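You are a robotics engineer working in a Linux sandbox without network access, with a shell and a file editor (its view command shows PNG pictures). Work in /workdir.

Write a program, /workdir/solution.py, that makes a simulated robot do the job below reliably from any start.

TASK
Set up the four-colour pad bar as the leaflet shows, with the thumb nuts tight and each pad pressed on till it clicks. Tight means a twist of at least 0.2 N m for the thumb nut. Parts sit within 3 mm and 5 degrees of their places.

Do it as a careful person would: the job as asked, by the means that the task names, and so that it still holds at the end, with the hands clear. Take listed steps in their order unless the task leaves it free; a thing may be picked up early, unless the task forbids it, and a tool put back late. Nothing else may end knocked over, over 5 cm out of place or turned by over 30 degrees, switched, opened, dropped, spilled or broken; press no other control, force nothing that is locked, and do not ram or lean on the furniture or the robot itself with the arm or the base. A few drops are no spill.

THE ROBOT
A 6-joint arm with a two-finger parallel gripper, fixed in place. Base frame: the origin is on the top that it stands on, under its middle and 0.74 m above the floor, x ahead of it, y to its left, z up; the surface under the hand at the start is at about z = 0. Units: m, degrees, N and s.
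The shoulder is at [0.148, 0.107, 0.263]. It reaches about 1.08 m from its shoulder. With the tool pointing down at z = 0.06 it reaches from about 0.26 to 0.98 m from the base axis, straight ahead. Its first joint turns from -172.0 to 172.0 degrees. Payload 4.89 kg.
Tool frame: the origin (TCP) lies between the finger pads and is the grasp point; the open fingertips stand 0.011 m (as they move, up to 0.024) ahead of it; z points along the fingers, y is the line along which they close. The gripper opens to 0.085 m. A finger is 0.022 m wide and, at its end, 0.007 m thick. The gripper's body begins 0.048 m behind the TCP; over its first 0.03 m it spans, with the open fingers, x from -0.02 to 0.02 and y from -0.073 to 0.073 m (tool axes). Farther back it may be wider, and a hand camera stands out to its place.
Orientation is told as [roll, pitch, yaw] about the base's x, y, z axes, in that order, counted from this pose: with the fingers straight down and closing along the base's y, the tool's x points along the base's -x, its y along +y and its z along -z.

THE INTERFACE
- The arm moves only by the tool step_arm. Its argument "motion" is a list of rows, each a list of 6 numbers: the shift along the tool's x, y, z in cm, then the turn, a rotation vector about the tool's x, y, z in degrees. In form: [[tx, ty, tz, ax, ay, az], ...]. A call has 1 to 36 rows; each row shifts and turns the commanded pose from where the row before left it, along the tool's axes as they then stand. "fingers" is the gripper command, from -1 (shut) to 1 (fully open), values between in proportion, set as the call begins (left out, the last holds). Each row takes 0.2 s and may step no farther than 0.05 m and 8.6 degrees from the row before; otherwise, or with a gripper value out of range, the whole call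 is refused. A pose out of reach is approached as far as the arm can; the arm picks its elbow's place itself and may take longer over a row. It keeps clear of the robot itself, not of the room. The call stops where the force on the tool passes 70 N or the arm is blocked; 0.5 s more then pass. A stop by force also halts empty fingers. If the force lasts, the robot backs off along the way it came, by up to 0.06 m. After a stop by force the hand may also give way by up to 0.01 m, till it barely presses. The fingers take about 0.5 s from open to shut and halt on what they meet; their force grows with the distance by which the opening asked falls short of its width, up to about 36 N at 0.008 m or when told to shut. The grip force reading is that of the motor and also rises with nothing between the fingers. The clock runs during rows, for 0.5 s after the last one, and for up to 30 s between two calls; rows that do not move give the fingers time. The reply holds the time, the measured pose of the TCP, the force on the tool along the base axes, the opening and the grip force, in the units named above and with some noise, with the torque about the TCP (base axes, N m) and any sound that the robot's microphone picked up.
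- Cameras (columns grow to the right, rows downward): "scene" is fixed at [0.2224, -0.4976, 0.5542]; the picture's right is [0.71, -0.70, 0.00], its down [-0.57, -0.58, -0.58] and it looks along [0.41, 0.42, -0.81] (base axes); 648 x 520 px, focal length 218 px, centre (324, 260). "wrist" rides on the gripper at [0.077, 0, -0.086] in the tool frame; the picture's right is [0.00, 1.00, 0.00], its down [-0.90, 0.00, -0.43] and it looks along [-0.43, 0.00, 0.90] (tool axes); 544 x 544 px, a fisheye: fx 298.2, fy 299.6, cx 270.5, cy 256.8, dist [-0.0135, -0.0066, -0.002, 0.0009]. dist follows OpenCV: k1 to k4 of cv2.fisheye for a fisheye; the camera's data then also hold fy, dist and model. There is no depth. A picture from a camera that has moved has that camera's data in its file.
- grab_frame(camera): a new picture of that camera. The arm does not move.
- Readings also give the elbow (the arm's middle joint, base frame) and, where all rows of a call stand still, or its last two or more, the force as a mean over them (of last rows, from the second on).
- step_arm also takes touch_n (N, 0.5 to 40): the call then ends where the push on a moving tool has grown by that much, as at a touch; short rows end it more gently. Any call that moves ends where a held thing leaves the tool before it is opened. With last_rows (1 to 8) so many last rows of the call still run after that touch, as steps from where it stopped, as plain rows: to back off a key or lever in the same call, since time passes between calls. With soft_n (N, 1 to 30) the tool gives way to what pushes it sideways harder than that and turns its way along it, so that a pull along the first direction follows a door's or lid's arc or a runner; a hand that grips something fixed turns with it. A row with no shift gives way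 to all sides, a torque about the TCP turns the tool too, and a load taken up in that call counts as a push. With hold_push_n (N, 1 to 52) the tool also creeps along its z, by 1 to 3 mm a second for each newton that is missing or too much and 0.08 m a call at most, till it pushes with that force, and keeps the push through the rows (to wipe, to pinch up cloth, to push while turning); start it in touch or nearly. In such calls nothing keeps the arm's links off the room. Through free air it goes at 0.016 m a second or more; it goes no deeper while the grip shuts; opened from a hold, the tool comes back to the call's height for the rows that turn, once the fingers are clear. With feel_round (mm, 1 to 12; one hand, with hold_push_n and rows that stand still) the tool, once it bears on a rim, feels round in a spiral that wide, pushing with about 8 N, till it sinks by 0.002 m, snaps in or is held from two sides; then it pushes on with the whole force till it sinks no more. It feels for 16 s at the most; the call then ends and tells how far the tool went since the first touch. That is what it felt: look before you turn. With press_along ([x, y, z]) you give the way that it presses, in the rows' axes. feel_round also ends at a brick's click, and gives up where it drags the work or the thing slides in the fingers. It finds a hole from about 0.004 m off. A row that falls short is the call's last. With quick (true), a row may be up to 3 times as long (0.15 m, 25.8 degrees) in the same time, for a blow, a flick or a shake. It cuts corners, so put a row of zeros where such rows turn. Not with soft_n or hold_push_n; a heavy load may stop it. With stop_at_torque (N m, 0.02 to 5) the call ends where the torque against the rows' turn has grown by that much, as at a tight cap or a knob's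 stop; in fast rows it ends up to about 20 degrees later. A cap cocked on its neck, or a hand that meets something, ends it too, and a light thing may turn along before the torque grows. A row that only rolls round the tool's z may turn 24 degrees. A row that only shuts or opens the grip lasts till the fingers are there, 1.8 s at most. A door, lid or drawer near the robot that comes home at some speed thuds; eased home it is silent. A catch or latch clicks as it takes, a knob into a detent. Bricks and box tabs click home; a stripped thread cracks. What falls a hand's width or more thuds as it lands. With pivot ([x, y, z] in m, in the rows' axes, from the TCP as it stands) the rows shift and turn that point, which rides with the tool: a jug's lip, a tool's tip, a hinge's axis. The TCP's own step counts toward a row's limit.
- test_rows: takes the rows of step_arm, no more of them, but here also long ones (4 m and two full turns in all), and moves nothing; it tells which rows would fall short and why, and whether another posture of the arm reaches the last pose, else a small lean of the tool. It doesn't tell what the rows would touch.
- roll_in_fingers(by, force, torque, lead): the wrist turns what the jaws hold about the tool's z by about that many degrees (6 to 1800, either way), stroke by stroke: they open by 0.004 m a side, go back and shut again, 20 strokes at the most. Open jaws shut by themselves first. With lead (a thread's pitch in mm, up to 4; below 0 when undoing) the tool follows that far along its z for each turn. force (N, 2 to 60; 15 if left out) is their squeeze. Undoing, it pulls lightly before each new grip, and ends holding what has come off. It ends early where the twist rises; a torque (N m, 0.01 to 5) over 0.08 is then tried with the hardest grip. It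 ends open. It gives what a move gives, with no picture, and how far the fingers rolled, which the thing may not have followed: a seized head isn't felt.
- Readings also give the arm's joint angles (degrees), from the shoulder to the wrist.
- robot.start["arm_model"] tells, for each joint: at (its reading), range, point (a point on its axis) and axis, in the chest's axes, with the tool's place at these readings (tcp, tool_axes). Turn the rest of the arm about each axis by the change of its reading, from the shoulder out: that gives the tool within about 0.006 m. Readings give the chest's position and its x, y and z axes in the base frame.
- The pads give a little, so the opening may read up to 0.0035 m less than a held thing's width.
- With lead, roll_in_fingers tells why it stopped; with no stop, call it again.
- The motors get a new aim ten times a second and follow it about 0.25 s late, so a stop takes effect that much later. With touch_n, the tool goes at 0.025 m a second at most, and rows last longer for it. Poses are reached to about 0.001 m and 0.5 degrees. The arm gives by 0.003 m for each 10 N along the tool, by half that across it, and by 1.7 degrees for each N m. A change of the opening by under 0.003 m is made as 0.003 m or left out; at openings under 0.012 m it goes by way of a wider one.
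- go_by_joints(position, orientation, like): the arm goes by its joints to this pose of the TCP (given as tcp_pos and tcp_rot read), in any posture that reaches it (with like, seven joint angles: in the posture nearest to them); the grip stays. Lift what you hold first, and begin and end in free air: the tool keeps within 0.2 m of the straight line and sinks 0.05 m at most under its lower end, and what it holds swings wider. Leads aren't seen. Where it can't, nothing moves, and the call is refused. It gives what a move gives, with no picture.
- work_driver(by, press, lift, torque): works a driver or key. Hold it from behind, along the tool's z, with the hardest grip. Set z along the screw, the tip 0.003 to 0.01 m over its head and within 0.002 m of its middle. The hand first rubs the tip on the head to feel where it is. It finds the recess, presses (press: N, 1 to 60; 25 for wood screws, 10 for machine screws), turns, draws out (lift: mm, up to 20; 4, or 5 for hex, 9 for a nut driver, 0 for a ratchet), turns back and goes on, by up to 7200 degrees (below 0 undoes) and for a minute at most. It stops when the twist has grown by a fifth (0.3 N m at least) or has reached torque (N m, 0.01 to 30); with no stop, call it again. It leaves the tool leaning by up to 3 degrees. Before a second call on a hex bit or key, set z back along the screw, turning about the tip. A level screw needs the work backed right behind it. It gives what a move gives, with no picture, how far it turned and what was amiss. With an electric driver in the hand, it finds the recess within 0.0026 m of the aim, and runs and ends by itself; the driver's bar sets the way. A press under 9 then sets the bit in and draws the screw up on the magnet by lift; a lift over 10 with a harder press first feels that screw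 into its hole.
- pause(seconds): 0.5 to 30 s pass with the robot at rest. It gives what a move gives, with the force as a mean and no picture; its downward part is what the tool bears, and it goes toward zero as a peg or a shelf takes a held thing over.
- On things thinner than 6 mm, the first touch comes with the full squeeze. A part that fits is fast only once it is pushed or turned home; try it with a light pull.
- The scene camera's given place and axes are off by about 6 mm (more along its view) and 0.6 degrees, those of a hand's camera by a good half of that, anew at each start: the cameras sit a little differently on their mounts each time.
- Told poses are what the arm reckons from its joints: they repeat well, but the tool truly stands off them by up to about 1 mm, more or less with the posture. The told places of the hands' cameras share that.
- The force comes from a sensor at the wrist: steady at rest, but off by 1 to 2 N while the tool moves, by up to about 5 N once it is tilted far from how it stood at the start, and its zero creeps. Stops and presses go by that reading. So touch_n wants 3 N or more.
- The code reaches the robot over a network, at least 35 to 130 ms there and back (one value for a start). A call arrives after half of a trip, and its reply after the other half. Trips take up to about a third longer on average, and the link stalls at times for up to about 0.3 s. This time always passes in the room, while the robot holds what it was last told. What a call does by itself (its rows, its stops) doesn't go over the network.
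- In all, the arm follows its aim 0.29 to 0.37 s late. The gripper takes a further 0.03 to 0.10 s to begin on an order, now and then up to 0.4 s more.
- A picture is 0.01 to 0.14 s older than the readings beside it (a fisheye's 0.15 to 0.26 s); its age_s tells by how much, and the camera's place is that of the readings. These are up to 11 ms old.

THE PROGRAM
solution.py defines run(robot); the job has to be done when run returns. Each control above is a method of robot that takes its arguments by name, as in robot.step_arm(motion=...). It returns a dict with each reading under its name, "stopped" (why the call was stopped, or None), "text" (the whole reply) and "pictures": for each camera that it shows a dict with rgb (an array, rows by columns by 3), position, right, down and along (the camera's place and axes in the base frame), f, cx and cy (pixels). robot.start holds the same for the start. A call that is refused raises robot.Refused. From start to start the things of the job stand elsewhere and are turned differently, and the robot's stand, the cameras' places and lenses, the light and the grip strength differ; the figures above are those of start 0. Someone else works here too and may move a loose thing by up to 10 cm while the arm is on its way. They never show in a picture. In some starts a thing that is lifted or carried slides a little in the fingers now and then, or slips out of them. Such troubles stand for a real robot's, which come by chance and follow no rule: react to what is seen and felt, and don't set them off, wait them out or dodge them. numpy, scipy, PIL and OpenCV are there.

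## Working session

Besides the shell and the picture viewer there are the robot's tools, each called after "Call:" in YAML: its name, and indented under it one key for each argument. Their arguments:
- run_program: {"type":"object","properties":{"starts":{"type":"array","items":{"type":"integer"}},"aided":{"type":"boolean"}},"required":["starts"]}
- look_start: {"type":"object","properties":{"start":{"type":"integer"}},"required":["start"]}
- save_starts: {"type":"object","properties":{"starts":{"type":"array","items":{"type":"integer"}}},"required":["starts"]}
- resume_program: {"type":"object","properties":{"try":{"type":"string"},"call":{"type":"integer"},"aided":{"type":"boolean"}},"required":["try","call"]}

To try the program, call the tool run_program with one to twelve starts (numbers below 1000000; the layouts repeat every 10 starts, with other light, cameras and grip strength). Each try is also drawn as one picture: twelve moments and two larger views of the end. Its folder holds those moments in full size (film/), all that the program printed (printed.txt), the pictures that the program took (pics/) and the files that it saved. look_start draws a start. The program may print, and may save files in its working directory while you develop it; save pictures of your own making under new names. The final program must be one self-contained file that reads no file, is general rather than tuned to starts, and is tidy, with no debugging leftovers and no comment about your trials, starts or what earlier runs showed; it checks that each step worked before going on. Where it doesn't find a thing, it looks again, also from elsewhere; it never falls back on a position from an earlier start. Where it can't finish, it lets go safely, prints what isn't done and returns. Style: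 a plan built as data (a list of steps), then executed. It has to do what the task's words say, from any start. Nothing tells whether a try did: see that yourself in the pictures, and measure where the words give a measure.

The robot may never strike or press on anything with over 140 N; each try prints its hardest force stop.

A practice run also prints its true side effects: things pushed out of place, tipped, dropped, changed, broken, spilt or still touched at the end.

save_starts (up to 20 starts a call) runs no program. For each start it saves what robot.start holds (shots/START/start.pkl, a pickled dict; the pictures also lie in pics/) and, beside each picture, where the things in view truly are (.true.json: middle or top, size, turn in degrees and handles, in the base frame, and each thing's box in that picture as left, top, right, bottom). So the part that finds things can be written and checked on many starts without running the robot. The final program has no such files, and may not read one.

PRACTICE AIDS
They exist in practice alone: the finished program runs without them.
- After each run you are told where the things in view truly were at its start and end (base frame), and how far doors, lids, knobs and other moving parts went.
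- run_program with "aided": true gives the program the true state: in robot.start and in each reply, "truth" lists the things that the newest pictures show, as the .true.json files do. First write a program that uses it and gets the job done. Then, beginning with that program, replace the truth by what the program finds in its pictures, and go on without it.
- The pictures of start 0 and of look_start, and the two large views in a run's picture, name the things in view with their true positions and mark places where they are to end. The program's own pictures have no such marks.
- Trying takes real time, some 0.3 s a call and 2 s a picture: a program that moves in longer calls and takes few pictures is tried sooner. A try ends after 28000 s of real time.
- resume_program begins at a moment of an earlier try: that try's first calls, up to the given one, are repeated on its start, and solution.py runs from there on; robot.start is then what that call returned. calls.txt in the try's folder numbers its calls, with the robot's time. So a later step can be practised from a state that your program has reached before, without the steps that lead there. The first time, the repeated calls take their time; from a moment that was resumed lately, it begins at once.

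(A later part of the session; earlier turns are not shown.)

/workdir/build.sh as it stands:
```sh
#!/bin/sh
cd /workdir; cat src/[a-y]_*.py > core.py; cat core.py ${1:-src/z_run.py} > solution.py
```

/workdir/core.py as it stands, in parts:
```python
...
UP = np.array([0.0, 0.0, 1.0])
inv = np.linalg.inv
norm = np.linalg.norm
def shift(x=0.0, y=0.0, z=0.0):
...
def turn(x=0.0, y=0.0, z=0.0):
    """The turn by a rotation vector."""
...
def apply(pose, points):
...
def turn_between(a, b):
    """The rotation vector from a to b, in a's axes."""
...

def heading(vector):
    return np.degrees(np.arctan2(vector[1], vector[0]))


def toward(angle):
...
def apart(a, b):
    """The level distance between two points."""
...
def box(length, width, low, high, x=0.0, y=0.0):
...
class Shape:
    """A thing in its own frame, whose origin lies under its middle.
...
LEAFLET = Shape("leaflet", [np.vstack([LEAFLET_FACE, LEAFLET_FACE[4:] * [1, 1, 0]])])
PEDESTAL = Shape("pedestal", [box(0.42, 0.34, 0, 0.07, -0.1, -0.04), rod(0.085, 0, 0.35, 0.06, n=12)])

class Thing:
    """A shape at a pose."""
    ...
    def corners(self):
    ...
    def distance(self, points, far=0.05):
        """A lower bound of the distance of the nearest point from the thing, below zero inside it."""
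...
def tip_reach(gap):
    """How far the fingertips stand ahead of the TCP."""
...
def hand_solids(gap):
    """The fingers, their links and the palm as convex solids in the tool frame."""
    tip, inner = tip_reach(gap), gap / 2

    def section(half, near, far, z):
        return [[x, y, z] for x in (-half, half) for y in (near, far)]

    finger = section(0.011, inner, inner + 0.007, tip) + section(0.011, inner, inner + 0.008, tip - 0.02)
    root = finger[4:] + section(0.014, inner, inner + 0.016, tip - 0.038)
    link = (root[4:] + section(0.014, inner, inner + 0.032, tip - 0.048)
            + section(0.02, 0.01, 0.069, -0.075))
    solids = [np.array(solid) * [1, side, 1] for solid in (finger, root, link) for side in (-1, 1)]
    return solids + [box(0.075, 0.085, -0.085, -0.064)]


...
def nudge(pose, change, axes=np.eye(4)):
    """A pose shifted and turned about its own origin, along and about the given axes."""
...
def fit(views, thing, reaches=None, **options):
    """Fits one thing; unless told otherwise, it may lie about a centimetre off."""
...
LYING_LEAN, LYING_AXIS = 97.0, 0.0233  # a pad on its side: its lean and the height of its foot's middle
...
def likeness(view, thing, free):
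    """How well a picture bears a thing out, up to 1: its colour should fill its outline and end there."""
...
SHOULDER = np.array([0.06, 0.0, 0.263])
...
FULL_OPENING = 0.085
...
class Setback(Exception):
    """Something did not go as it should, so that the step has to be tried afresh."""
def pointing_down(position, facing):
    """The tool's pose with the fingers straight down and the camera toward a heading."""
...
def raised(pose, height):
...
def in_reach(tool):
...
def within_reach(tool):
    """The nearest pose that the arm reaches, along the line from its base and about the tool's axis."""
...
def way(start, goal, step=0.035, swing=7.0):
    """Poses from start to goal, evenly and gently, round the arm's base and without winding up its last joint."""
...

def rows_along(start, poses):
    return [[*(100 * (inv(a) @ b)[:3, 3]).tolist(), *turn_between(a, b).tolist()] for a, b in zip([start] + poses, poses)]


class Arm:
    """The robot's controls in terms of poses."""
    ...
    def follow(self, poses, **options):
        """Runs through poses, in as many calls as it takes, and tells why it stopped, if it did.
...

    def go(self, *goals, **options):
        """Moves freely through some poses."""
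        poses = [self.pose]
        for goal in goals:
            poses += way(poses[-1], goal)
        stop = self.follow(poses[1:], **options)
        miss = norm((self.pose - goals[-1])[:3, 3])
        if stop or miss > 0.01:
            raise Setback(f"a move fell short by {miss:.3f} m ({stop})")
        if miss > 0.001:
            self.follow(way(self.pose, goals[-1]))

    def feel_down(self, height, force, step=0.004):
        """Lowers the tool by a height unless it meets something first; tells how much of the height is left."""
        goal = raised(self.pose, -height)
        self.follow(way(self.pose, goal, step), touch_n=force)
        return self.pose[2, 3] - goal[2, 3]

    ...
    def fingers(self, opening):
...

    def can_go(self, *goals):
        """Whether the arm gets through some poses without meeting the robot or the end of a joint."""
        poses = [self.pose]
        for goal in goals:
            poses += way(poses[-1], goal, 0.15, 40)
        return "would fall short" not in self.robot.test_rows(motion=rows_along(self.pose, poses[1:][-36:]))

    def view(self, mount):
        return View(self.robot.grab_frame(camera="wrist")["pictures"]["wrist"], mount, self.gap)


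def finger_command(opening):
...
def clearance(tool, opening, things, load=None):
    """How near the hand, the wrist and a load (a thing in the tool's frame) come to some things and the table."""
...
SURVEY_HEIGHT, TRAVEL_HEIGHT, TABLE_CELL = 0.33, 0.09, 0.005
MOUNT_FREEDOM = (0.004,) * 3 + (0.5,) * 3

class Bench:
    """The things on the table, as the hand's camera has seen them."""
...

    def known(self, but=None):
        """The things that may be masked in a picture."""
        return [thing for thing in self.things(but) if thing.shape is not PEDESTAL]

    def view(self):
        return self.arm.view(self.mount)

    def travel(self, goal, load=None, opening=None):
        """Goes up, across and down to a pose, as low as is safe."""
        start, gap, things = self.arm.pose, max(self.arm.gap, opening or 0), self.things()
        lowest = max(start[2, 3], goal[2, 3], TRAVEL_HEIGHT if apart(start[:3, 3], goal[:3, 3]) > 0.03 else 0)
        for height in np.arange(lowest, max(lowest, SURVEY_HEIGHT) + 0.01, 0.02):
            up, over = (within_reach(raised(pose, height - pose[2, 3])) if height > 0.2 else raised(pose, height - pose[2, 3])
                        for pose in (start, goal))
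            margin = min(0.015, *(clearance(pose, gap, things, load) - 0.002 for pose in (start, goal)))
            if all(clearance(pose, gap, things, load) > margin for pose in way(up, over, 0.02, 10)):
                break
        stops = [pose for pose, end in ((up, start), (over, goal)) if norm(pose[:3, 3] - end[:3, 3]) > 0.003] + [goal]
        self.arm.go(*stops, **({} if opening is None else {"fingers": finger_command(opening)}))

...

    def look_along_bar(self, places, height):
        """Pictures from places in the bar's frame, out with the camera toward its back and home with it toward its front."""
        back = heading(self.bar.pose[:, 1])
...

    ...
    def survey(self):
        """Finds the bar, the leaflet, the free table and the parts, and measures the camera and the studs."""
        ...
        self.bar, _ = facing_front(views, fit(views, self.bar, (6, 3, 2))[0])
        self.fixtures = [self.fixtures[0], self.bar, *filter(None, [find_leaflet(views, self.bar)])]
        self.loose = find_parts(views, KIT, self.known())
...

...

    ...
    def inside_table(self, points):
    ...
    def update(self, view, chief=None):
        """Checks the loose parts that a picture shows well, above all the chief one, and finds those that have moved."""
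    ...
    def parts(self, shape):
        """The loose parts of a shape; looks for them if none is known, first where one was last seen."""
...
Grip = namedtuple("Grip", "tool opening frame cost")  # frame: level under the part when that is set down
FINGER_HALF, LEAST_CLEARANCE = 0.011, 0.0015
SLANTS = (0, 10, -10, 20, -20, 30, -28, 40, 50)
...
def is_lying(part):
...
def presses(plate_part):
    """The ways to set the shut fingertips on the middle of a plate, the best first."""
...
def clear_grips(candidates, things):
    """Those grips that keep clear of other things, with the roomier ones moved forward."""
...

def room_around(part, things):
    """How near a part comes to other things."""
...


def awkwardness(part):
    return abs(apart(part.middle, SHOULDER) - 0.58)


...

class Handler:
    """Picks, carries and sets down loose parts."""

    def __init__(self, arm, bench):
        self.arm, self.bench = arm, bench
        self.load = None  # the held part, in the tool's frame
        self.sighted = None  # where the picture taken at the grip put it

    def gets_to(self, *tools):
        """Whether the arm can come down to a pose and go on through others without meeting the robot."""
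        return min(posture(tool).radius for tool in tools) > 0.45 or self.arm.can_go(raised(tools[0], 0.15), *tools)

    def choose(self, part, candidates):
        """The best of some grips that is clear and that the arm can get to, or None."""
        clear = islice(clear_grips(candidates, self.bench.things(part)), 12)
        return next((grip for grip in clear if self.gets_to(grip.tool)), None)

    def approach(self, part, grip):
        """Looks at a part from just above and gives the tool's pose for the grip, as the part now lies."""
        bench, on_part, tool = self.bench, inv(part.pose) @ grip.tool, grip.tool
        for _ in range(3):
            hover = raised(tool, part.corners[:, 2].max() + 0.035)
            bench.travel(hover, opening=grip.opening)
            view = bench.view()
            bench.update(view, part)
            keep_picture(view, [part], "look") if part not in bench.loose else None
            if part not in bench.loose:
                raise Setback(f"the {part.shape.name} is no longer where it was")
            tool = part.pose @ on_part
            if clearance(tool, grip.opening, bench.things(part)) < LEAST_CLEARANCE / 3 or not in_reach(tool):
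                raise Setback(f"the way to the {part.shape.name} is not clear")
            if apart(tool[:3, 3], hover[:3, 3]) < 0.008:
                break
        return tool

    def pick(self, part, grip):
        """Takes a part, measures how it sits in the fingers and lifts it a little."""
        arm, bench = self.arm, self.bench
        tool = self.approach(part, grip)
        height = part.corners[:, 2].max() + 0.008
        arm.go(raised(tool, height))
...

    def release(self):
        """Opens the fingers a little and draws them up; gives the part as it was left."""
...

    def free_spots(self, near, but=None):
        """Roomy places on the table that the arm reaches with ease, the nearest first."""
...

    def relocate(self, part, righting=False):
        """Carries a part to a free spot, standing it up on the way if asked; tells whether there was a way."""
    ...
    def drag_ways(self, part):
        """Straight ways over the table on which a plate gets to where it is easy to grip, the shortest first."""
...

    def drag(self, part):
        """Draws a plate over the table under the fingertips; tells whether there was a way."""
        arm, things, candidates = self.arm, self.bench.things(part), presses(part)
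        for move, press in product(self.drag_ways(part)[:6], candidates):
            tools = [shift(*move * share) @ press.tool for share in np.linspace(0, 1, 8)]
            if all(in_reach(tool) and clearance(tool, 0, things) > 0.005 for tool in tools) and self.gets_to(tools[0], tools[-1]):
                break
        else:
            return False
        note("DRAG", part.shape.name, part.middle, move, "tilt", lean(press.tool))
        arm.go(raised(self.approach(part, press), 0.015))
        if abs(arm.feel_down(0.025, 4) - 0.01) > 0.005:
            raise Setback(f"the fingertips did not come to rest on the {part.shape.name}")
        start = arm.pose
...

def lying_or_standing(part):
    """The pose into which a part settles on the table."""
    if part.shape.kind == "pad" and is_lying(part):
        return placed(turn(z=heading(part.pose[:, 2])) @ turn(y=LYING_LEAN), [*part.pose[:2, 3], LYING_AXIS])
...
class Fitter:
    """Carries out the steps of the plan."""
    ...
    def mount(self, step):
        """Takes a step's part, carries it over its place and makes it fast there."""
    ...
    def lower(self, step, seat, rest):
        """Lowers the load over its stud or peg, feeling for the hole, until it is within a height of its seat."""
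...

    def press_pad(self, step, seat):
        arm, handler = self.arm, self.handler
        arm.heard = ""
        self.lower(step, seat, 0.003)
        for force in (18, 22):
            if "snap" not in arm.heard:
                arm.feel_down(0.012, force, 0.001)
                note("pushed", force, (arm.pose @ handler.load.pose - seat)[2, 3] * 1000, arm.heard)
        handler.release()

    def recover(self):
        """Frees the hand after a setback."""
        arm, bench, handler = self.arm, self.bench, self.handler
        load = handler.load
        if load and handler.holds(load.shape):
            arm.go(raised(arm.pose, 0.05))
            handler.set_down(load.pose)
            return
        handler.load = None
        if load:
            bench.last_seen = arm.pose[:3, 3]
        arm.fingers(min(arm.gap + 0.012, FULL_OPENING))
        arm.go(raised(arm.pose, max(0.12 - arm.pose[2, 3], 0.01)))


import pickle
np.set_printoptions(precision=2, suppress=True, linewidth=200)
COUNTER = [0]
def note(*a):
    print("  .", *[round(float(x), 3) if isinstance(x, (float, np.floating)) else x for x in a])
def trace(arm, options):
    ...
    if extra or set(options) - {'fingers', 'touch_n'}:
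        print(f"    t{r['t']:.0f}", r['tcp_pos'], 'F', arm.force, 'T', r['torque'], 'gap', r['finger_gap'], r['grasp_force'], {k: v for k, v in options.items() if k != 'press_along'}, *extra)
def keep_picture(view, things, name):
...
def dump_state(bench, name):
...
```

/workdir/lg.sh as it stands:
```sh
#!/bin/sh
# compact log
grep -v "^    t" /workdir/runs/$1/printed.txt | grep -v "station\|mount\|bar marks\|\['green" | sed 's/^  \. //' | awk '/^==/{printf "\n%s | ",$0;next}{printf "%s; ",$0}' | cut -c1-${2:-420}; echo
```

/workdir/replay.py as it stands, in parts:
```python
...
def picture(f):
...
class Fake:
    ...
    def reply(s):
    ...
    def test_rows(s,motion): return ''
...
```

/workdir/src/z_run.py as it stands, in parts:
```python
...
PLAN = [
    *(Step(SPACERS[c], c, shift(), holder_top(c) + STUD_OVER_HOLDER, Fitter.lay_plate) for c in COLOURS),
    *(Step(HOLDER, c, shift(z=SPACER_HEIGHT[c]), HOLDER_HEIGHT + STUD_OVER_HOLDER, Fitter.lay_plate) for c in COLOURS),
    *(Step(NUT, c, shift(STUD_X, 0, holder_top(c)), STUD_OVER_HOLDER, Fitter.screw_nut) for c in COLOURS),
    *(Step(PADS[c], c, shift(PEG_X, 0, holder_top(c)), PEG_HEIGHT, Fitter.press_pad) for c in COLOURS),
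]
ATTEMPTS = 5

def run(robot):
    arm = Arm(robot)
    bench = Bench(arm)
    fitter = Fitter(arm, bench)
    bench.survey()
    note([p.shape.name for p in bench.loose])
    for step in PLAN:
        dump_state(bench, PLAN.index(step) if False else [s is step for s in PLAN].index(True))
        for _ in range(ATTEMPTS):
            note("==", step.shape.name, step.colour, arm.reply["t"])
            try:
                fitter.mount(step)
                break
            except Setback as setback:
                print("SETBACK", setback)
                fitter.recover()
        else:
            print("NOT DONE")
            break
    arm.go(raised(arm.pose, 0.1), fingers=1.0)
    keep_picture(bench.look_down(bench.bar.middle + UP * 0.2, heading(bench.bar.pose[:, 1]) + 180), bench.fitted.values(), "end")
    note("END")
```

```bash
cd /workdir && python - <<'E'
def sub(p,*pairs):
    s=open(p).read()
    for a,b in pairs:
        assert a in s,(p,a)
        s=s.replace(a,b)
    open(p,'w').write(s)
def between(p,a,b,new):
    s=open(p).read(); i=s.index(a); j=s.index(b,i) if b else len(s); open(p,'w').write(s[:i]+new+s[j:])
open('ed.py','w').write('''def sub(p,*pairs):
    p='/workdir/src/'+p; s=open(p).read()
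    for a,b in pairs:
        assert a in s,(p,a)
        s=s.replace(a,b)
    open(p,'w').write(s)
def between(p,a,b,new):
    p='/workdir/src/'+p; s=open(p).read(); i=s.index(a); j=s.index(b,i) if b else len(s); open(p,'w').write(s[:i]+new+s[j:])
''')
E
python - <<'E'
from ed import *
between('c_view.py','    finger = section(','    solids = [np','''    finger = (section(0.011, inner, inner + 0.007, tip) + section(0.011, inner, inner + 0.012, tip - 0.006)
              + section(0.011, inner, inner + 0.014, tip - 0.02))
    root = finger[8:] + section(0.014, inner, inner + 0.017, tip - 0.038)
    link = root[4:] + section(0.014, inner, inner + 0.032, tip - 0.048) + section(0.02, 0.01, 0.069, -0.075)
''')
sub('b_shapes.py',('PEDESTAL = ','WALL = Shape("wall", [box(2.4, 0.4, 0, 1.2, y=0.58)])  # in the bar\'s frame; nothing of the job lies that far back\nPEDESTAL = '))
between('f_arm.py','    def go(self','    def feel_down','''    def go(self, *goals, **options):
        """Moves freely through some poses."""
        stop = self.follow(way_through(self.pose, goals), **options)
        miss = norm((self.pose - goals[-1])[:3, 3])
        if stop or miss > 0.01:
            raise Setback(stop or f"a move fell short by {miss:.3f} m")
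        if miss > 0.001:
            self.follow(way(self.pose, goals[-1]))

''')
between('f_arm.py','    def can_go','    def view','''    def can_go(self, *goals):
        """Whether the arm gets through some poses without meeting the robot or the end of a joint."""
        poses = way_through(self.pose, goals)
        some = poses[::-(len(poses) // 36 + 1)][::-1]
        return "would fall short" not in self.robot.test_rows(motion=rows_along(self.pose, some))

''')
sub('f_arm.py',('def rows_along','''def way_through(start, goals):
    return [pose for a, b in zip([start, *goals], goals) for pose in way(a, b)]


def rows_along'''))
between('g_bench.py','    def known','    def view','''    def known(self, but=None):
        """The things that may be masked in a picture."""
        return [thing for thing in self.things(but) if thing.shape not in (PEDESTAL, WALL)]

''')
between('g_bench.py','    def travel','    def look_along_bar','''    def route(self, goal, load=None, opening=0.0, beyond=()):
        """Stops on a way up, across and down to a pose, as low as is safe, or None. It may swerve toward the bar.

        The arm must also be able to go on through the poses beyond.
        """
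        start, gap, things = self.arm.pose, max(self.arm.gap, opening), self.things()
        lowest = max(start[2, 3], goal[2, 3], TRAVEL_HEIGHT if apart(start[:3, 3], goal[:3, 3]) > 0.03 else 0)
        margin = np.clip(min(clearance(pose, gap, things, load) for pose in (start, goal)) - 0.002, 0.002, 0.015)
        middle = self.bar.middle if self.bar else start[:3, 3]
        for swerves in SWERVES:
            for height in np.arange(lowest, max(lowest, SURVEY_HEIGHT) + 0.01, 0.03):
                up, over = (raised(pose, height - pose[2, 3]) for pose in (start, goal))
                out, back = (within_reach(shift(*toward(heading(middle - pose[:3, 3])) * length) @ pose) if length or height > 0.2 else pose
                             for pose, length in zip((up, over), swerves))
                stops = [up] * bool(swerves[0]) + [out, back] + [over] * bool(swerves[1])
                if all(clearance(pose, gap, things, load) > margin for pose in way_through(stops[0], stops[1:])):
                    stops = [pose for pose, before in zip(stops, [start] + stops) if differ(pose, before) and differ(pose, goal)] + [goal]
                    if self.arm.can_go(*stops, *beyond):
                        return stops
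                    break
        return None

    def travel(self, goal, load=None, opening=None):
        stops = self.route(goal, load, opening or 0.0)
        if not stops:
            raise Setback("there is no free way for the arm")
        self.arm.go(*stops, **({} if opening is None else {"fingers": finger_command(opening)}))

    def look_down(self, position, facing):
        """A picture from a place, or from as near to it as the arm can get."""
        instead = self.bar.middle + 0.2 * UP if self.bar else self.arm.pose[:3, 3]
        for share in (0, 0.2, 0.4, 0.7, 1):
            goal = within_reach(pointing_down((1 - share) * np.array(position) + share * instead, facing))
            stops = self.route(goal, opening=FULL_OPENING)
            if stops:
                self.arm.go(*stops, fingers=finger_command(FULL_OPENING))
                break
        return self.view()

''')
sub('g_bench.py',('MOUNT_FREEDOM =','SWERVES = ((0, 0), (0, 0.15), (0.15, 0), (0.15, 0.15), (0, 0.3), (0.3, 0), (0.3, 0.3))  # after the start and before the goal\nMOUNT_FREEDOM ='),
 ('[self.fixtures[0], self.bar, *filter','[self.fixtures[0], Thing(WALL, self.bar.pose), self.bar, *filter'))
sub('a_geometry.py',('def heading(','''def differ(a, b, distance=0.003, angle=1.0):
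    return norm((a - b)[:3, 3]) > distance or norm(turn_between(a, b)) > angle


def heading('''))

between('h_handle.py','class Handler','    def release','''class Handler:
    """Picks, carries and sets down loose parts."""

    def __init__(self, arm, bench):
        self.arm, self.bench = arm, bench
        self.load = None  # the held part, in the tool's frame
        self.sighted = None  # where the picture taken at the grip put it, and how well it fitted
        self.spoilt = []  # tool poses at which the fingers met something

    def choose(self, part, candidates, move=np.zeros(3)):
        """The best of some grips that is clear and that the arm can get to, and on by a move, or None."""
        fresh = [grip for grip in candidates if all(differ(grip.tool, tool, 0.005, 8) for tool in self.spoilt)]
        tried = []
        for grip in clear_grips(fresh, self.bench.things(part)):
            if len(tried) < 12 and all(differ(grip.tool, tool, 0.03, 8) for tool in tried):
                if self.bench.route(hover(grip.tool, part), None, grip.opening, (grip.tool, shift(*move) @ grip.tool)):
                    return grip
                tried.append(grip.tool)
        return None

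    def approach(self, part, grip):
        """Looks at a part from just above and gives the tool's pose for the grip, as the part now lies."""
        bench, on_part, tool = self.bench, inv(part.pose) @ grip.tool, grip.tool
        for _ in range(3):
            aim = tool
            bench.travel(hover(aim, part), opening=grip.opening)
            view = bench.view()
            bench.update(view, part)
            keep_picture(view, [part], "look" if part in bench.loose else "gone")
            tool = part.pose @ on_part
            if part not in bench.loose or norm(turn_between(aim, tool)) > 30:
                raise Setback(f"the {part.shape.name} does not lie as it was thought to")
            if clearance(tool, grip.opening, bench.things(part)) < LEAST_CLEARANCE / 3 or not in_reach(tool):
                raise Setback(f"the way to the {part.shape.name} is not clear")
            if not differ(tool, aim, 0.008, 10):
                break
        return tool

    def pick(self, part, grip):
        """Takes a part, measures how it sits in the fingers and lifts it a little."""
        arm, bench, shape = self.arm, self.bench, part.shape
        tool = self.approach(part, grip)
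        height = part.corners[:, 2].max() + 0.008
        arm.go(raised(tool, height))
        if arm.feel_down(height, 5) > 0.002:
            self.spoilt.append(tool)
            raise Setback(f"the fingers met something on the way to the {shape.name}")
        arm.fingers(shape.width - SQUEEZE)
        view = bench.view()
        seen, support = fit([view], part)
        keep_picture(view, [seen], "grip")
        note("gripped", (inv(view.tool) @ seen.pose - inv(tool) @ part.pose)[:3, 3] * 1000, support, likeness(view, seen, view.open), arm.gap)
        if is_lying(part):  # the silicone gives, so that its outline is no guide
            seen, support = part, likeness(view, part, view.open)
        if not self.holds(shape) or support < 0.45:
            arm.fingers(grip.opening)
            raise Setback(f"the fingers did not shut on the {shape.name} as they should")
        bench.loose.remove(part)
        self.load = Thing(shape, inv(view.tool) @ seen.pose)
        self.sighted = self.sight(view, self.load.pose)
        arm.go(raised(arm.pose, 0.02))

    def holds(self, shape):
        return -(0.009 if shape.kind == "pad" else 0.0045) < self.arm.gap - shape.width < 0.002

    def sight(self, view, guess):
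        """The pose in the tool's frame, near a guess, that fits a picture of the held part best, and how well."""
        shape = self.load.shape
        freedom = (0.005, 0.0003, 0.003, 0, 5, 0) if shape.is_plate else (0.002, 0.0003, 0.001, 0, 1, 0)
        seen, support = fit([view], Thing(shape, view.tool @ guess), (5, 3, 2, 2), freedom=freedom, axes=view.tool)
        return inv(view.tool) @ seen.pose, support

    def check_load(self):
        """Measures how far the held part has slid in the fingers and takes that into account."""
        load, (before, support_before) = self.load, self.sighted
        if not self.holds(load.shape):
            raise Setback(f"the {load.shape.name} has slipped out")
        view = self.bench.view()
        pose, support = self.sight(view, before)
        if support < 0.8 * support_before:
            slides = product((0, -0.005, 0.005), (0, 0.005, 0.01), (0, -7, 7))
            others = (self.sight(view, nudge(before, (x, 0, z, 0, pitch, 0))) for x, z, pitch in slides)
            pose, support = max([(pose, support + 0.05), *others], key=lambda pair: pair[1])
        keep_picture(view, [Thing(load.shape, view.tool @ pose)], "hand")
        note("in hand", (pose - before)[:3, 3] * 1000, turn_between(before, pose), support, support_before, self.arm.gap)
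        if differ(pose, before, 0.001, 1.0) and support > 0.35:
            note("SLID")
            load.pose, self.sighted = pose @ inv(before) @ load.pose, (pose, support)

''')
sub('h_handle.py',('def room_around','''def hover(tool, part):
    return raised(tool, part.corners[:, 2].max() + 0.035)


def room_around'''),('FINGER_HALF, LEAST_CLEARANCE = 0.011, 0.0015','FINGER_HALF, LEAST_CLEARANCE, SQUEEZE = 0.011, 0.0015, 0.012'))
between('h_handle.py','    def free_spots','    def relocate','''    def free_spots(self, near):
        """Roomy places on the table that the arm reaches with ease, well apart and the nearest first."""
        bench, given = self.bench, []
        spots = bench.places[::4, ::4].reshape(-1, 3)
        spots = spots[(abs(norm((spots - SHOULDER)[:, :2], axis=1) - 0.6) < 0.2) & (bench.inside_table(spots).ravel() > 0.07)]
        for room, spot in product((0.07, 0.052), sorted(spots, key=lambda spot: apart(spot, near))):
            if all(apart(spot, other) > 0.05 for other in given):
                if min(thing.distance([spot + 0.003 * UP], 0.1) for thing in bench.things()) > room:
                    given.append(spot)
                    yield spot

    def restings(self, level):
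        """Tool poses that set the load down on a free spot; level is the frame that is to lie on the table."""
        bench, load = self.bench, self.load
        for spot in islice(self.free_spots(self.arm.pose[:3, 3]), 20):
            tools = sorted(filter(in_reach, (shift(*spot) @ turn(z=angle) @ inv(level) for angle in range(0, 360, 20))), key=strain)
            clear = (tool for tool in tools if clearance(tool, load.shape.width + 0.012, bench.things(), load) > 0.008)
            yield from islice((tool for tool in islice(clear, 3) if bench.route(raised(tool, 0.065), load, beyond=(tool,))), 1)

    def set_down(self, level):
        """Puts the load on a free spot of the table."""
        arm, bench = self.arm, self.bench
        for tool in islice(self.restings(level), 3):
            bench.travel(raised(tool, 0.065), self.load)
            if 0.001 < arm.feel_down(0.075, 4) < 0.028:
                bench.loose.append(at_rest(self.release()))
                return
            arm.go(raised(tool, 0.065))
        raise Setback(f"there is no room to put the {self.load.shape.name} down")

''')
between('h_handle.py','    def drag(self','        note("DRAG"','''    def drag(self, part):
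        """Draws a plate over the table under the fingertips; tells whether there was a way."""
        arm, things, candidates = self.arm, self.bench.things(part), presses(part)
        for move in self.drag_ways(part)[:8]:
            path = [shift(*move * share) for share in np.linspace(0.2, 1, 5)]
            clear = [press for press in candidates
                     if all(in_reach(moved @ press.tool) and clearance(moved @ press.tool, 0, things) > 0.004 for moved in path)]
            press = self.choose(part, clear, move)
            if press:
                break
        else:
            return False
''')
between('h_handle.py','\n\ndef lying_or_standing',None,'')
sub('h_handle.py',('def awkwardness','''def at_rest(part):
    """A part as it settles when it is let go on the table."""
    if part.shape.kind == "pad" and is_lying(part):
        return Thing(part.shape, shift(*part.pose[:2, 3], LYING_AXIS) @ turn(z=heading(part.pose[:, 2])) @ turn(y=LYING_LEAN))
    return Thing(part.shape, shift(*part.pose[:2, 3]) @ turn(z=heading(part.pose[:, 0])))


def awkwardness'''))
between('i_mount.py','    def press_pad',None,'''    def press_pad(self, step, seat):
        """Sets a pad on its peg and presses on its crown with the shut fingers until it clicks."""
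        arm, handler = self.arm, self.handler
        arm.heard = ""
        self.lower(step, seat, 0.003)
        pad_left = handler.release()
        crown = apply(pad_left.pose, [0, 0, step.shape.height + tip_reach(0)])
        arm.go(pointing_down(crown + 0.006 * UP, heading(arm.pose[:, 0])), fingers=finger_command(0))
        for force in (28, 38):
            if "snap" not in arm.heard:
                arm.feel_down(0.03, force, 0.0012)
                note("pushed", force, (arm.pose[2, 3] - crown[2]) * 1000, arm.heard)
        arm.go(raised(arm.pose, 0.03))
        arm.fingers(0.06)

    def free_hand(self):
        """Leaves the hand empty and above the parts, whatever it was last doing."""
        arm, bench, handler = self.arm, self.bench, self.handler
        if handler.load and not handler.holds(handler.load.shape):
            handler.load, bench.last_seen = None, arm.pose[:3, 3]
        if arm.pose[2, 3] < 0.12:
            arm.feel_up(min(0.12 - arm.pose[2, 3], 0.06))
        if handler.load:
            handler.set_down(handler.load.pose)
''')
sub('i_mount.py',('arm.feel_up(min(0.12 - arm.pose[2, 3], 0.06))','arm.follow(way(arm.pose, raised(arm.pose, min(0.12 - arm.pose[2, 3], 0.06))))'))
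between('z_run.py','def run',None,'''def run(robot):
    arm = Arm(robot)
    bench = Bench(arm)
    fitter = Fitter(arm, bench)
    bench.survey()
    note([p.shape.name for p in bench.loose])
    for number, step in enumerate(PLAN):
        dump_state(bench, number)
        for attempt in range(ATTEMPTS):
            note("==", step.shape.name, step.colour, arm.reply["t"])
            try:
                if attempt:
                    fitter.free_hand()
                fitter.mount(step)
                break
            except Setback as setback:
                note("SETBACK", setback)
        else:
            print("NOT DONE", step.shape.name, step.colour)
            break
    keep_picture(bench.look_down(bench.bar.middle + UP * 0.2, heading(bench.bar.pose[:, 1]) + 180), bench.fitted.values(), "end")
''')
sub('x_debug.py',('COUNTER = [0]','COUNTER = [0]\ndef log(*a):\n    with open("log.txt", "a") as f: print(*a, file=f)'),('    print("  ."','    log("  ."'),('        print(f"    t','        log(f"    t'))
E
sed -i 's/printed.txt/log.txt/' lg.sh pr.sh; ./build.sh; cat > u4.py <<'E'
from replay import *
import core
core.log=lambda *a:None
def truth_parts(s):
    return json.load(open(f'shots/{s}/pics/000_scene.true.json'))
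print(str(truth_parts(6))[:600])
E
python u4.py; sed -n 1,25p t2.py | cut -c1-200; cat data.py | cut -c1-200
```

```text
{'time_s': 0.0, 'things': [{'name': 'spacer block', 'centre': [0.267, -0.266, 0.004], 'size': [0.042, 0.093, 0.008], 'yaw': -156.0, 'tilt': 0, 'foot_top_z': [0.0, 0.008], 'box': [279, 286, 316, 321]}, {'name': 'pad holder', 'centre': [0.642, -0.302, 0.009], 'size': [0.042, 0.093, 0.018], 'yaw': -1.0, 'tilt': 0, 'foot_top_z': [0.0, 0.018], 'box': [423, 265, 458, 297]}, {'name': 'spacer block', 'centre': [0.449, -0.232, 0.01], 'size': [0.042, 0.093, 0.02], 'yaw': -121.0, 'tilt': 0, 'foot_top_z': [0.0, 0.02], 'box': [342, 264, 380, 287]}, {'name': 'pad holder', 'centre': [0.991, -0.212, 0.009], '
from t1 import *
import core
np.set_printoptions(precision=2,suppress=True,linewidth=200)
bars=pickle.load(open('bars.pkl','rb'))
def front(views,bar):
    sc=[]
    for k in (0,180):
        p=bar.pose@turn(z=k); s=0
        for v in views:
            for c in COLOURS:
                f=p@station_frame(c)
                s+=darkness(v,apply(f,ring(.002,.003,STUD_X)),apply(f,ring(.012,0,STUD_X)))+darkness(v,apply(f,ring(.0015,.003,PIN_X)),apply(f,ring(.012,0,PIN_X)))
        sc.append(s)
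    return Thing(BAR,bar.pose@turn(z=180*int(np.argmax(sc)))),sc
if __name__=='__main__':
  cal={};ims=[]
  for s in STARTS:
    names=[f's{i}' for i in range(6)]+[f'h{i}' for i in range(16)]
    V=[View(L(s,n),CAMERA_MOUNT) for n in names]
    b=Thing(BAR,bars[s])
    t=time.time()
    b,sup=fit(V[:6],b,reaches=(8,5,3),mount_freedom=(.004,)*3+(.5,)*3)
    M=inv(V[0].tool)@V[0].pose
    V=[View(L(s,n),M) for n in names]; V=[v for v in V if apart(v.eye,b.middle)<.25]
    b,sc=front(V,b)
import pickle,json,glob,numpy as np
STARTS=[0,1,2,3,4,6,7,8,9,15]
def L(s,n): return pickle.load(open(f'/workdir/runs/004_start{s}/{n}.pkl','rb'))
def truth(s):
    T=json.load(open(f'/workdir/shots/{s%10}/pics/000_scene.true.json'))['things']
    out=[]
    for t in T:
        h=round(t['size'][2]*1000)
        if t['name']=='spacer block': k=('spacer',{8:'green',12:'blue',16:'yellow',20:'red'}[h])
        elif t['name']=='silicone pad': k=('pad',{56:'green',52:'blue',48:'yellow',44:'red'}[h])
        elif t['name']=='pad holder': k=('holder','steel')
        elif t['name']=='thumb nut': k=('nut','brass')
        else: continue
        out.append(dict(kind=k[0],colour=k[1],p=np.array(t['centre']),yaw=t['yaw'],tilt=t['tilt']))
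    return out
```

```bash
cd /workdir && ls && wc -l src/*.py && cat build.sh && cat src/a_geometry.py src/b_shapes.py src/c_view.py
```

```text
R.pkl
bars.pkl
bars2.pkl
build.sh
cal.pkl
core.py
data.py
dv.py
e1.py
e2.py
e3.py
ed.py
geo.py
lg.sh
lib0.py
mk.py
montage.py
pics
pr.sh
replay.py
runs
shots
solution.py
src
st.py
start0
t1.py
t2.py
t3.py
t4.py
t5.py
t6.py
t7.py
t8.py
t9.py
u1.py
u2.py
u3.py
u4.py
v
   78 src/a_geometry.py
  125 src/b_shapes.py
  128 src/c_view.py
  130 src/d_fit.py
  170 src/e_find.py
  196 src/f_arm.py
  182 src/g_bench.py
  298 src/h_handle.py
   90 src/i_mount.py
   27 src/x_debug.py
   38 src/z_run.py
 1462 total
#!/bin/sh
cd /workdir; cat src/[a-y]_*.py > core.py; cat core.py ${1:-src/z_run.py} > solution.py
"""Sets up the four-colour pad bar: spacers, holders, thumb nuts and pads, in the leaflet's order.

Units are metres, degrees and newtons. Poses are 4 x 4 matrices in the base frame.
"""
from collections import namedtuple
from functools import cached_property, lru_cache
from itertools import chain, islice, product

import cv2
import numpy as np
from scipy.spatial import ConvexHull
from scipy.spatial.transform import Rotation

# ---------------------------------------------------------------- poses

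UP = np.array([0.0, 0.0, 1.0])
inv = np.linalg.inv
norm = np.linalg.norm


def shift(x=0.0, y=0.0, z=0.0):
    pose = np.eye(4)
    pose[:3, 3] = x, y, z
    return pose


def turn(x=0.0, y=0.0, z=0.0):
    """The turn by a rotation vector."""
    pose = np.eye(4)
    pose[:3, :3] = Rotation.from_rotvec([x, y, z], degrees=True).as_matrix()
    return pose


def apply(pose, points):
    return np.asarray(points, float) @ pose[:3, :3].T + pose[:3, 3]


def apply_each(poses, points):
    return points @ poses[:, :3, :3].transpose(0, 2, 1) + poses[:, None, :3, 3]


def placed(pose, position):
    """The same orientation at another position."""
    pose = pose.copy()
    pose[:3, 3] = position
    return pose


def turn_between(a, b):
    """The rotation vector from a to b, in a's axes."""
    return Rotation.from_matrix(a[:3, :3].T @ b[:3, :3]).as_rotvec(degrees=True)


def differ(a, b, distance=0.003, angle=1.0):
    return norm((a - b)[:3, 3]) > distance or norm(turn_between(a, b)) > angle


def heading(vector):
    return np.degrees(np.arctan2(vector[1], vector[0]))


def toward(angle):
    return np.array([np.cos(np.radians(angle)), np.sin(np.radians(angle)), 0.0])


def wrap(angle):
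    return (angle + 180) % 360 - 180


def apart(a, b):
    """The level distance between two points."""
    return norm(np.asarray(a)[:2] - np.asarray(b)[:2])


def lean(pose):
    """The angle between a part's own z and the vertical."""
    return np.degrees(np.arccos(np.clip(pose[2, 2], -1, 1)))


# ---------------------------------------------------------------- the things of the job

COLOURS = ("green", "red", "blue", "yellow")  # the leaflet's order, from the left with the studs in front
SPACER_HEIGHT = {"green": 0.008, "red": 0.020, "blue": 0.012, "yellow": 0.016}
PLATE_LENGTH, PLATE_WIDTH, HOLDER_HEIGHT = 0.093, 0.042, 0.010
STUD_X, PIN_X, PEG_X = 0.0325, 0.0085, -0.0235  # along a plate, from its middle
PEG_HEIGHT, NUT_HEIGHT, NUT_COLLAR = 0.008, 0.013, 0.003
NUT_WIDTH, PAD_RADIUS, PAD_FOOT = 0.026, 0.022, 0.012
BAR_TOP, BAR_FLANGE, STATION_PITCH = 0.024, 0.006, 0.082
STUD_OVER_HOLDER, PIN_OVER_SPACER = 0.015, 0.007
THREAD_MM = 1.25
PAD_PROFILE = {  # (radius, height) of the silicone
    "green": ((0.0216, 0.012), (0.0203, 0.0312), (0.0099, 0.0502), (0.002, 0.056)),
    "red": ((0.0215, 0.012), (0.0202, 0.026), (0.0181, 0.0365), (0.003, 0.044)),
    "blue": ((0.0215, 0.012), (0.0205, 0.028), (0.0132, 0.045), (0.003, 0.052)),
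    "yellow": ((0.0215, 0.012), (0.0205, 0.0262), (0.0157, 0.0406), (0.002, 0.048)),
}


def box(length, width, low, high, x=0.0, y=0.0):
    return np.array([[x + i * length / 2, y + j * width / 2, z]
                     for z in (low, high) for i, j in ((1, 1), (-1, 1), (-1, -1), (1, -1))])


def ring(radius, z, x=0.0, y=0.0, n=32):
    angles = np.arange(n) * 2 * np.pi / n
    return np.stack([x + radius * np.cos(angles), y + radius * np.sin(angles), np.full(n, z)], 1)


def lathe(profile, x=0.0, y=0.0, n=32):
    return np.vstack([ring(radius, z, x, y, n) for radius, z in profile])


def rod(radius, low, high, x=0.0, y=0.0, n=32):
    return lathe(((radius, low), (radius, high)), x, y, n)


def surface(solid, spacing):
    """Points along the edges and across the faces of a convex solid."""
    pairs = {tuple(sorted(pair)) for a, b, c in ConvexHull(solid).simplices for pair in ((a, b), (b, c), (a, c))}
    return np.vstack([np.linspace(solid[a], solid[b], int(norm(solid[a] - solid[b]) / spacing) + 2) for a, b in pairs])


class Shape:
    """A thing in its own frame, whose origin lies under its middle.

    solids are convex, and the first has the thing's colour. outlines pairs the solids whose outline a picture
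    shows with their colours. rims are the edges of upward faces and holes the rims of holes, both anticlockwise.
    """

    def __init__(self, kind, solids, colour="steel", outlines=None, rims=(), holes=()):
        self.kind, self.solids, self.colour, self.rims, self.holes = kind, solids, colour, rims, holes
        self.body, self.corners = solids[0], np.vstack(solids)
        self.outlines = [(self.body, colour)] if outlines is None else outlines
        self.planes = [np.unique(ConvexHull(solid).equations.round(9), axis=0) for solid in solids]
        self.height = self.body[:, 2].max()
        self.width = NUT_WIDTH if kind == "nut" else np.ptp(self.corners[:, 1])
        self.middle = np.array([0, 0, self.height / 2])
        self.radius = norm(self.corners - self.middle, axis=1).max()
        self.is_plate = kind in ("spacer", "holder")
        self.name = f"{colour} {kind}" if kind in ("spacer", "pad") else kind

    @cached_property
    def skin(self):
        return np.vstack([surface(solid, 0.008) for solid in self.solids]) if self.is_plate else self.corners


def plate(kind, colour, height, *extras):
    body = box(PLATE_LENGTH, PLATE_WIDTH, 0, height)
    return Shape(kind, [body, *extras], colour, rims=[body[4:]], holes=[ring(0.0043, height, STUD_X), ring(0.0033, height, PIN_X)])


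def pad(colour):
    silicone, foot = lathe(PAD_PROFILE[colour], n=24), rod(PAD_RADIUS, 0, PAD_FOOT)
    return Shape("pad", [silicone, foot], colour, [(silicone, colour), (foot, "metal")])


def station_frame(colour):
    """Where a station's spacer lies, in the bar's frame (x to the right, y to the back)."""
    return shift((COLOURS.index(colour) - 1.5) * STATION_PITCH, 0, BAR_TOP) @ turn(z=-90)


def uprights(colour):
    """A station's stud and pin, in the station's frame."""
    height = SPACER_HEIGHT[colour]
    return [rod(0.004, 0, height + HOLDER_HEIGHT + STUD_OVER_HOLDER, STUD_X, n=24), rod(0.003, 0, height + PIN_OVER_SPACER, PIN_X, n=24)]


BAR_BLOCKS = [box(0.370, 0.109, 0, BAR_FLANGE), box(0.322, 0.093, BAR_FLANGE, BAR_TOP)]
BAR_UPRIGHTS = [apply(station_frame(colour), solid) for colour in COLOURS for solid in uprights(colour)]
BAR = Shape("bar", BAR_BLOCKS + BAR_UPRIGHTS, outlines=[], rims=[block[4:] for block in BAR_BLOCKS])
BAR_TIPS = np.array([solid[solid[:, 2] == solid[:, 2].max()].mean(0) for solid in BAR_UPRIGHTS])
STUDS = Shape("studs", BAR_BLOCKS, outlines=[(solid, "upright") for solid in BAR_UPRIGHTS])
SPACERS = {colour: plate("spacer", colour, height) for colour, height in SPACER_HEIGHT.items()}
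HOLDER = plate("holder", "steel", HOLDER_HEIGHT, rod(0.006, HOLDER_HEIGHT, HOLDER_HEIGHT + PEG_HEIGHT, PEG_X, n=12))
NUT_DISC = rod(0.0124, NUT_COLLAR, NUT_HEIGHT)
NUT = Shape("nut", [NUT_DISC, rod(0.008, 0, NUT_COLLAR, n=12)], "brass", rims=[ring(0.0122, NUT_HEIGHT)], holes=[ring(0.0042, NUT_HEIGHT)])
PADS = {colour: pad(colour) for colour in COLOURS}
KIT = {**dict.fromkeys([*SPACERS.values(), *PADS.values()], 1), NUT: 4, HOLDER: 4}
LEAFLET_FACE = apply(turn(x=-28), box(0.42, 0.002, 0, 0.32))
LEAFLET = Shape("leaflet", [np.vstack([LEAFLET_FACE, LEAFLET_FACE[4:] * [1, 1, 0]])])
WALL = Shape("wall", [box(2.4, 0.4, 0, 1.2, y=0.58)])  # in the bar's frame; nothing of the job lies that far back
PEDESTAL = Shape("pedestal", [box(0.42, 0.34, 0, 0.07, -0.1, -0.04), rod(0.085, 0, 0.35, 0.06, n=12)])


class Thing:
    """A shape at a pose."""

    def __init__(self, shape, pose):
        self.shape, self.pose = shape, pose

    @property
    def middle(self):
        return apply(self.pose, self.shape.middle)

    @property
    def corners(self):
        return apply(self.pose, self.shape.corners)

    def distance(self, points, far=0.05):
        """A lower bound of the distance of the nearest point from the thing, below zero inside it."""
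        local = apply(inv(self.pose), points)
        local = local[norm(local - self.shape.middle, axis=1) < self.shape.radius + far]
        return min((local @ p[:, :3].T + p[:, 3]).max(1).min(initial=far) for p in self.shape.planes)

# ---------------------------------------------------------------- pictures

CAMERA_MOUNT = shift(0.077, 0, -0.086) @ turn(y=-25.52) @ turn(z=90)  # as told, in the tool frame
LENS_RADIUS = 315  # pixels; the fisheye is dark farther out


def tip_reach(gap):
    """How far the fingertips stand ahead of the TCP."""
    return np.interp(gap, (0, 0.026, 0.042, 0.05, 0.06, 0.085), (0.0242, 0.024, 0.0225, 0.0213, 0.019, 0.0112))


def hand_solids(gap):
    """The fingers, their links and the palm as convex solids in the tool frame."""
    tip, inner = tip_reach(gap), gap / 2

    def section(half, near, far, z):
        return [[x, y, z] for x in (-half, half) for y in (near, far)]

    finger = (section(0.011, inner, inner + 0.007, tip) + section(0.011, inner, inner + 0.012, tip - 0.006)
              + section(0.011, inner, inner + 0.014, tip - 0.02))
    root = finger[8:] + section(0.014, inner, inner + 0.017, tip - 0.038)
    link = root[4:] + section(0.014, inner, inner + 0.032, tip - 0.048) + section(0.02, 0.01, 0.069, -0.075)
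    solids = [np.array(solid) * [1, side, 1] for solid in (finger, root, link) for side in (-1, 1)]
    return solids + [box(0.075, 0.085, -0.085, -0.064)]


def tint(rgb):
    """Red against green and green against blue, which shade leaves alone, and the brightness."""
    logs = np.log(rgb + 6.0)
    return np.stack([logs[..., 0] - logs[..., 1], logs[..., 1] - logs[..., 2], logs[..., 1]], -1)


def sample(image, pixels):
    pixels = pixels.astype(np.float32)
    flat = pixels.reshape(len(pixels), -1, 2)
    values = cv2.remap(image, flat[..., 0], flat[..., 1], cv2.INTER_LINEAR)
    return values.reshape(pixels.shape[:-1] + image.shape[2:])


class View:
    """A picture, sorted into colours, with the camera that took it."""

    def __init__(self, picture, mount=None, gap=0.085):
        self.rgb = picture["rgb"].astype(np.float32)
        self.focal = np.array([picture["f"], picture.get("fy", picture["f"])])
        self.centre = np.array([picture["cx"], picture["cy"]])
        self.dist = picture.get("dist")
        axes = np.array([picture["right"], picture["down"], picture["along"]]).T
        self.pose = shift(*picture["position"])
        self.pose[:3, :3] = Rotation.from_matrix(axes).as_matrix()
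        self.open = np.full(self.rgb.shape[:2], mount is None, np.uint8)
        if mount is not None:
            self.tool = self.pose @ inv(CAMERA_MOUNT)
            self.pose = self.tool @ mount
            cv2.circle(self.open, tuple(int(c) for c in self.centre), LENS_RADIUS, 1, -1)
            for solid in hand_solids(gap):
                self.open &= 1 - self.mask(apply(self.tool, solid), 3)
        self.sort_colours()

    def sort_colours(self):
        tints = tint(cv2.GaussianBlur(self.rgb, (0, 0), 0.9))
        some = tints[::3, ::3][self.open[::3, ::3] > 0]
        beige = some[(some[:, 1] > 0.1) & (some[:, 1] < 0.35) & (some[:, 0] > -0.02) & (some[:, 0] < 0.16) & (some[:, 2] > 4.2)]
        table = np.median(beige, 0) if len(beige) > 100 else np.array([0.07, 0.2, 5.0])
        red, warm, light = np.moveaxis(tints - table, -1, 0)
        self.light = light.astype(np.float32)
        yellow = (red > -0.16) & (red < 0.3) & (warm > 0.14)
        self.colours = {name: mask.astype(np.float32) for name, mask in {
            "table": (abs(red) < 0.06) & (warm > -0.09) & (warm < 0.12) & (light > -1.3),
            "steel": (red > -0.2) & (red < 0.03) & (warm > -0.38) & (warm < -0.09) & (light > -1.2),
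            "green": (red < -0.16) & (warm > 0.08),
            "red": (red > 0.17) & (warm < 0.15),
            "blue": (red < -0.14) & (warm < -0.34),
            "yellow": yellow,
            "brass": yellow | (tints[..., 2] > np.log(250)) & (red < 0.01) & (light > 0.05),  # it glares white
        }.items()}

    @property
    def eye(self):
        return self.pose[:3, 3]

    def project(self, points, pose=None):
        pose = self.pose if pose is None else pose
        local = (np.asarray(points) - pose[:3, 3]) @ pose[:3, :3]
        if self.dist is None:
            return self.centre + self.focal * local[..., :2] / np.maximum(local[..., 2:], 1e-3)
        off_axis = norm(local[..., :2], axis=-1, keepdims=True) + 1e-12
        angle = np.minimum(np.arctan2(off_axis, local[..., 2:]), 1.5)
        bent = angle * np.polyval([*self.dist[::-1], 1], angle ** 2)
        return self.centre + self.focal * local[..., :2] * bent / off_axis

    def silhouette(self, solid):
        """The corners of a convex solid's outline, anticlockwise as seen."""
        rays = solid - self.eye
        along = rays.mean(0)
        across = np.cross(along, [0.31, 0.95, 0.02])
        flat = rays @ np.array([across, np.cross(across, along) / norm(along)]).T / np.maximum(rays @ along, 1e-6)[:, None]
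        return solid[cv2.convexHull((1000 * flat).astype(np.float32), returnPoints=False)[:, 0]]

    def mask(self, solid, grow=0):
        """The pixels that a convex solid covers."""
        outline = np.round(8 * self.project(along_loop(self.silhouette(solid), 0.008)[0])).astype(np.int32)
        mask = cv2.fillPoly(np.zeros(self.rgb.shape[:2], np.uint8), [outline], 1, shift=3)
        if grow:
            cv2.polylines(mask, [outline], True, int(grow > 0), 2 * abs(grow), shift=3)
        return mask

    def without(self, things):
        """The pixels that neither the hand nor these things cover."""
        free = self.open.copy()
        for thing in things:
            for solid in thing.shape.solids:
                free &= 1 - self.mask(apply(thing.pose, solid), 1)
        return free


def along_loop(corners, spacing):
    """Points along a closed polygon and its direction at each."""
    sides = np.roll(corners, -1, 0) - corners
    lengths = norm(sides, axis=1) + 1e-12
    ends = np.cumsum(lengths)
    count = int(np.clip(ends[-1] / spacing, 16, 240))
    at = (np.arange(count) + 0.5) * ends[-1] / count
    side = np.searchsorted(ends, at)
    ways = sides[side] / lengths[side, None]
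    return corners[side] + ways * (at - ends[side] + lengths[side])[:, None], ways
```

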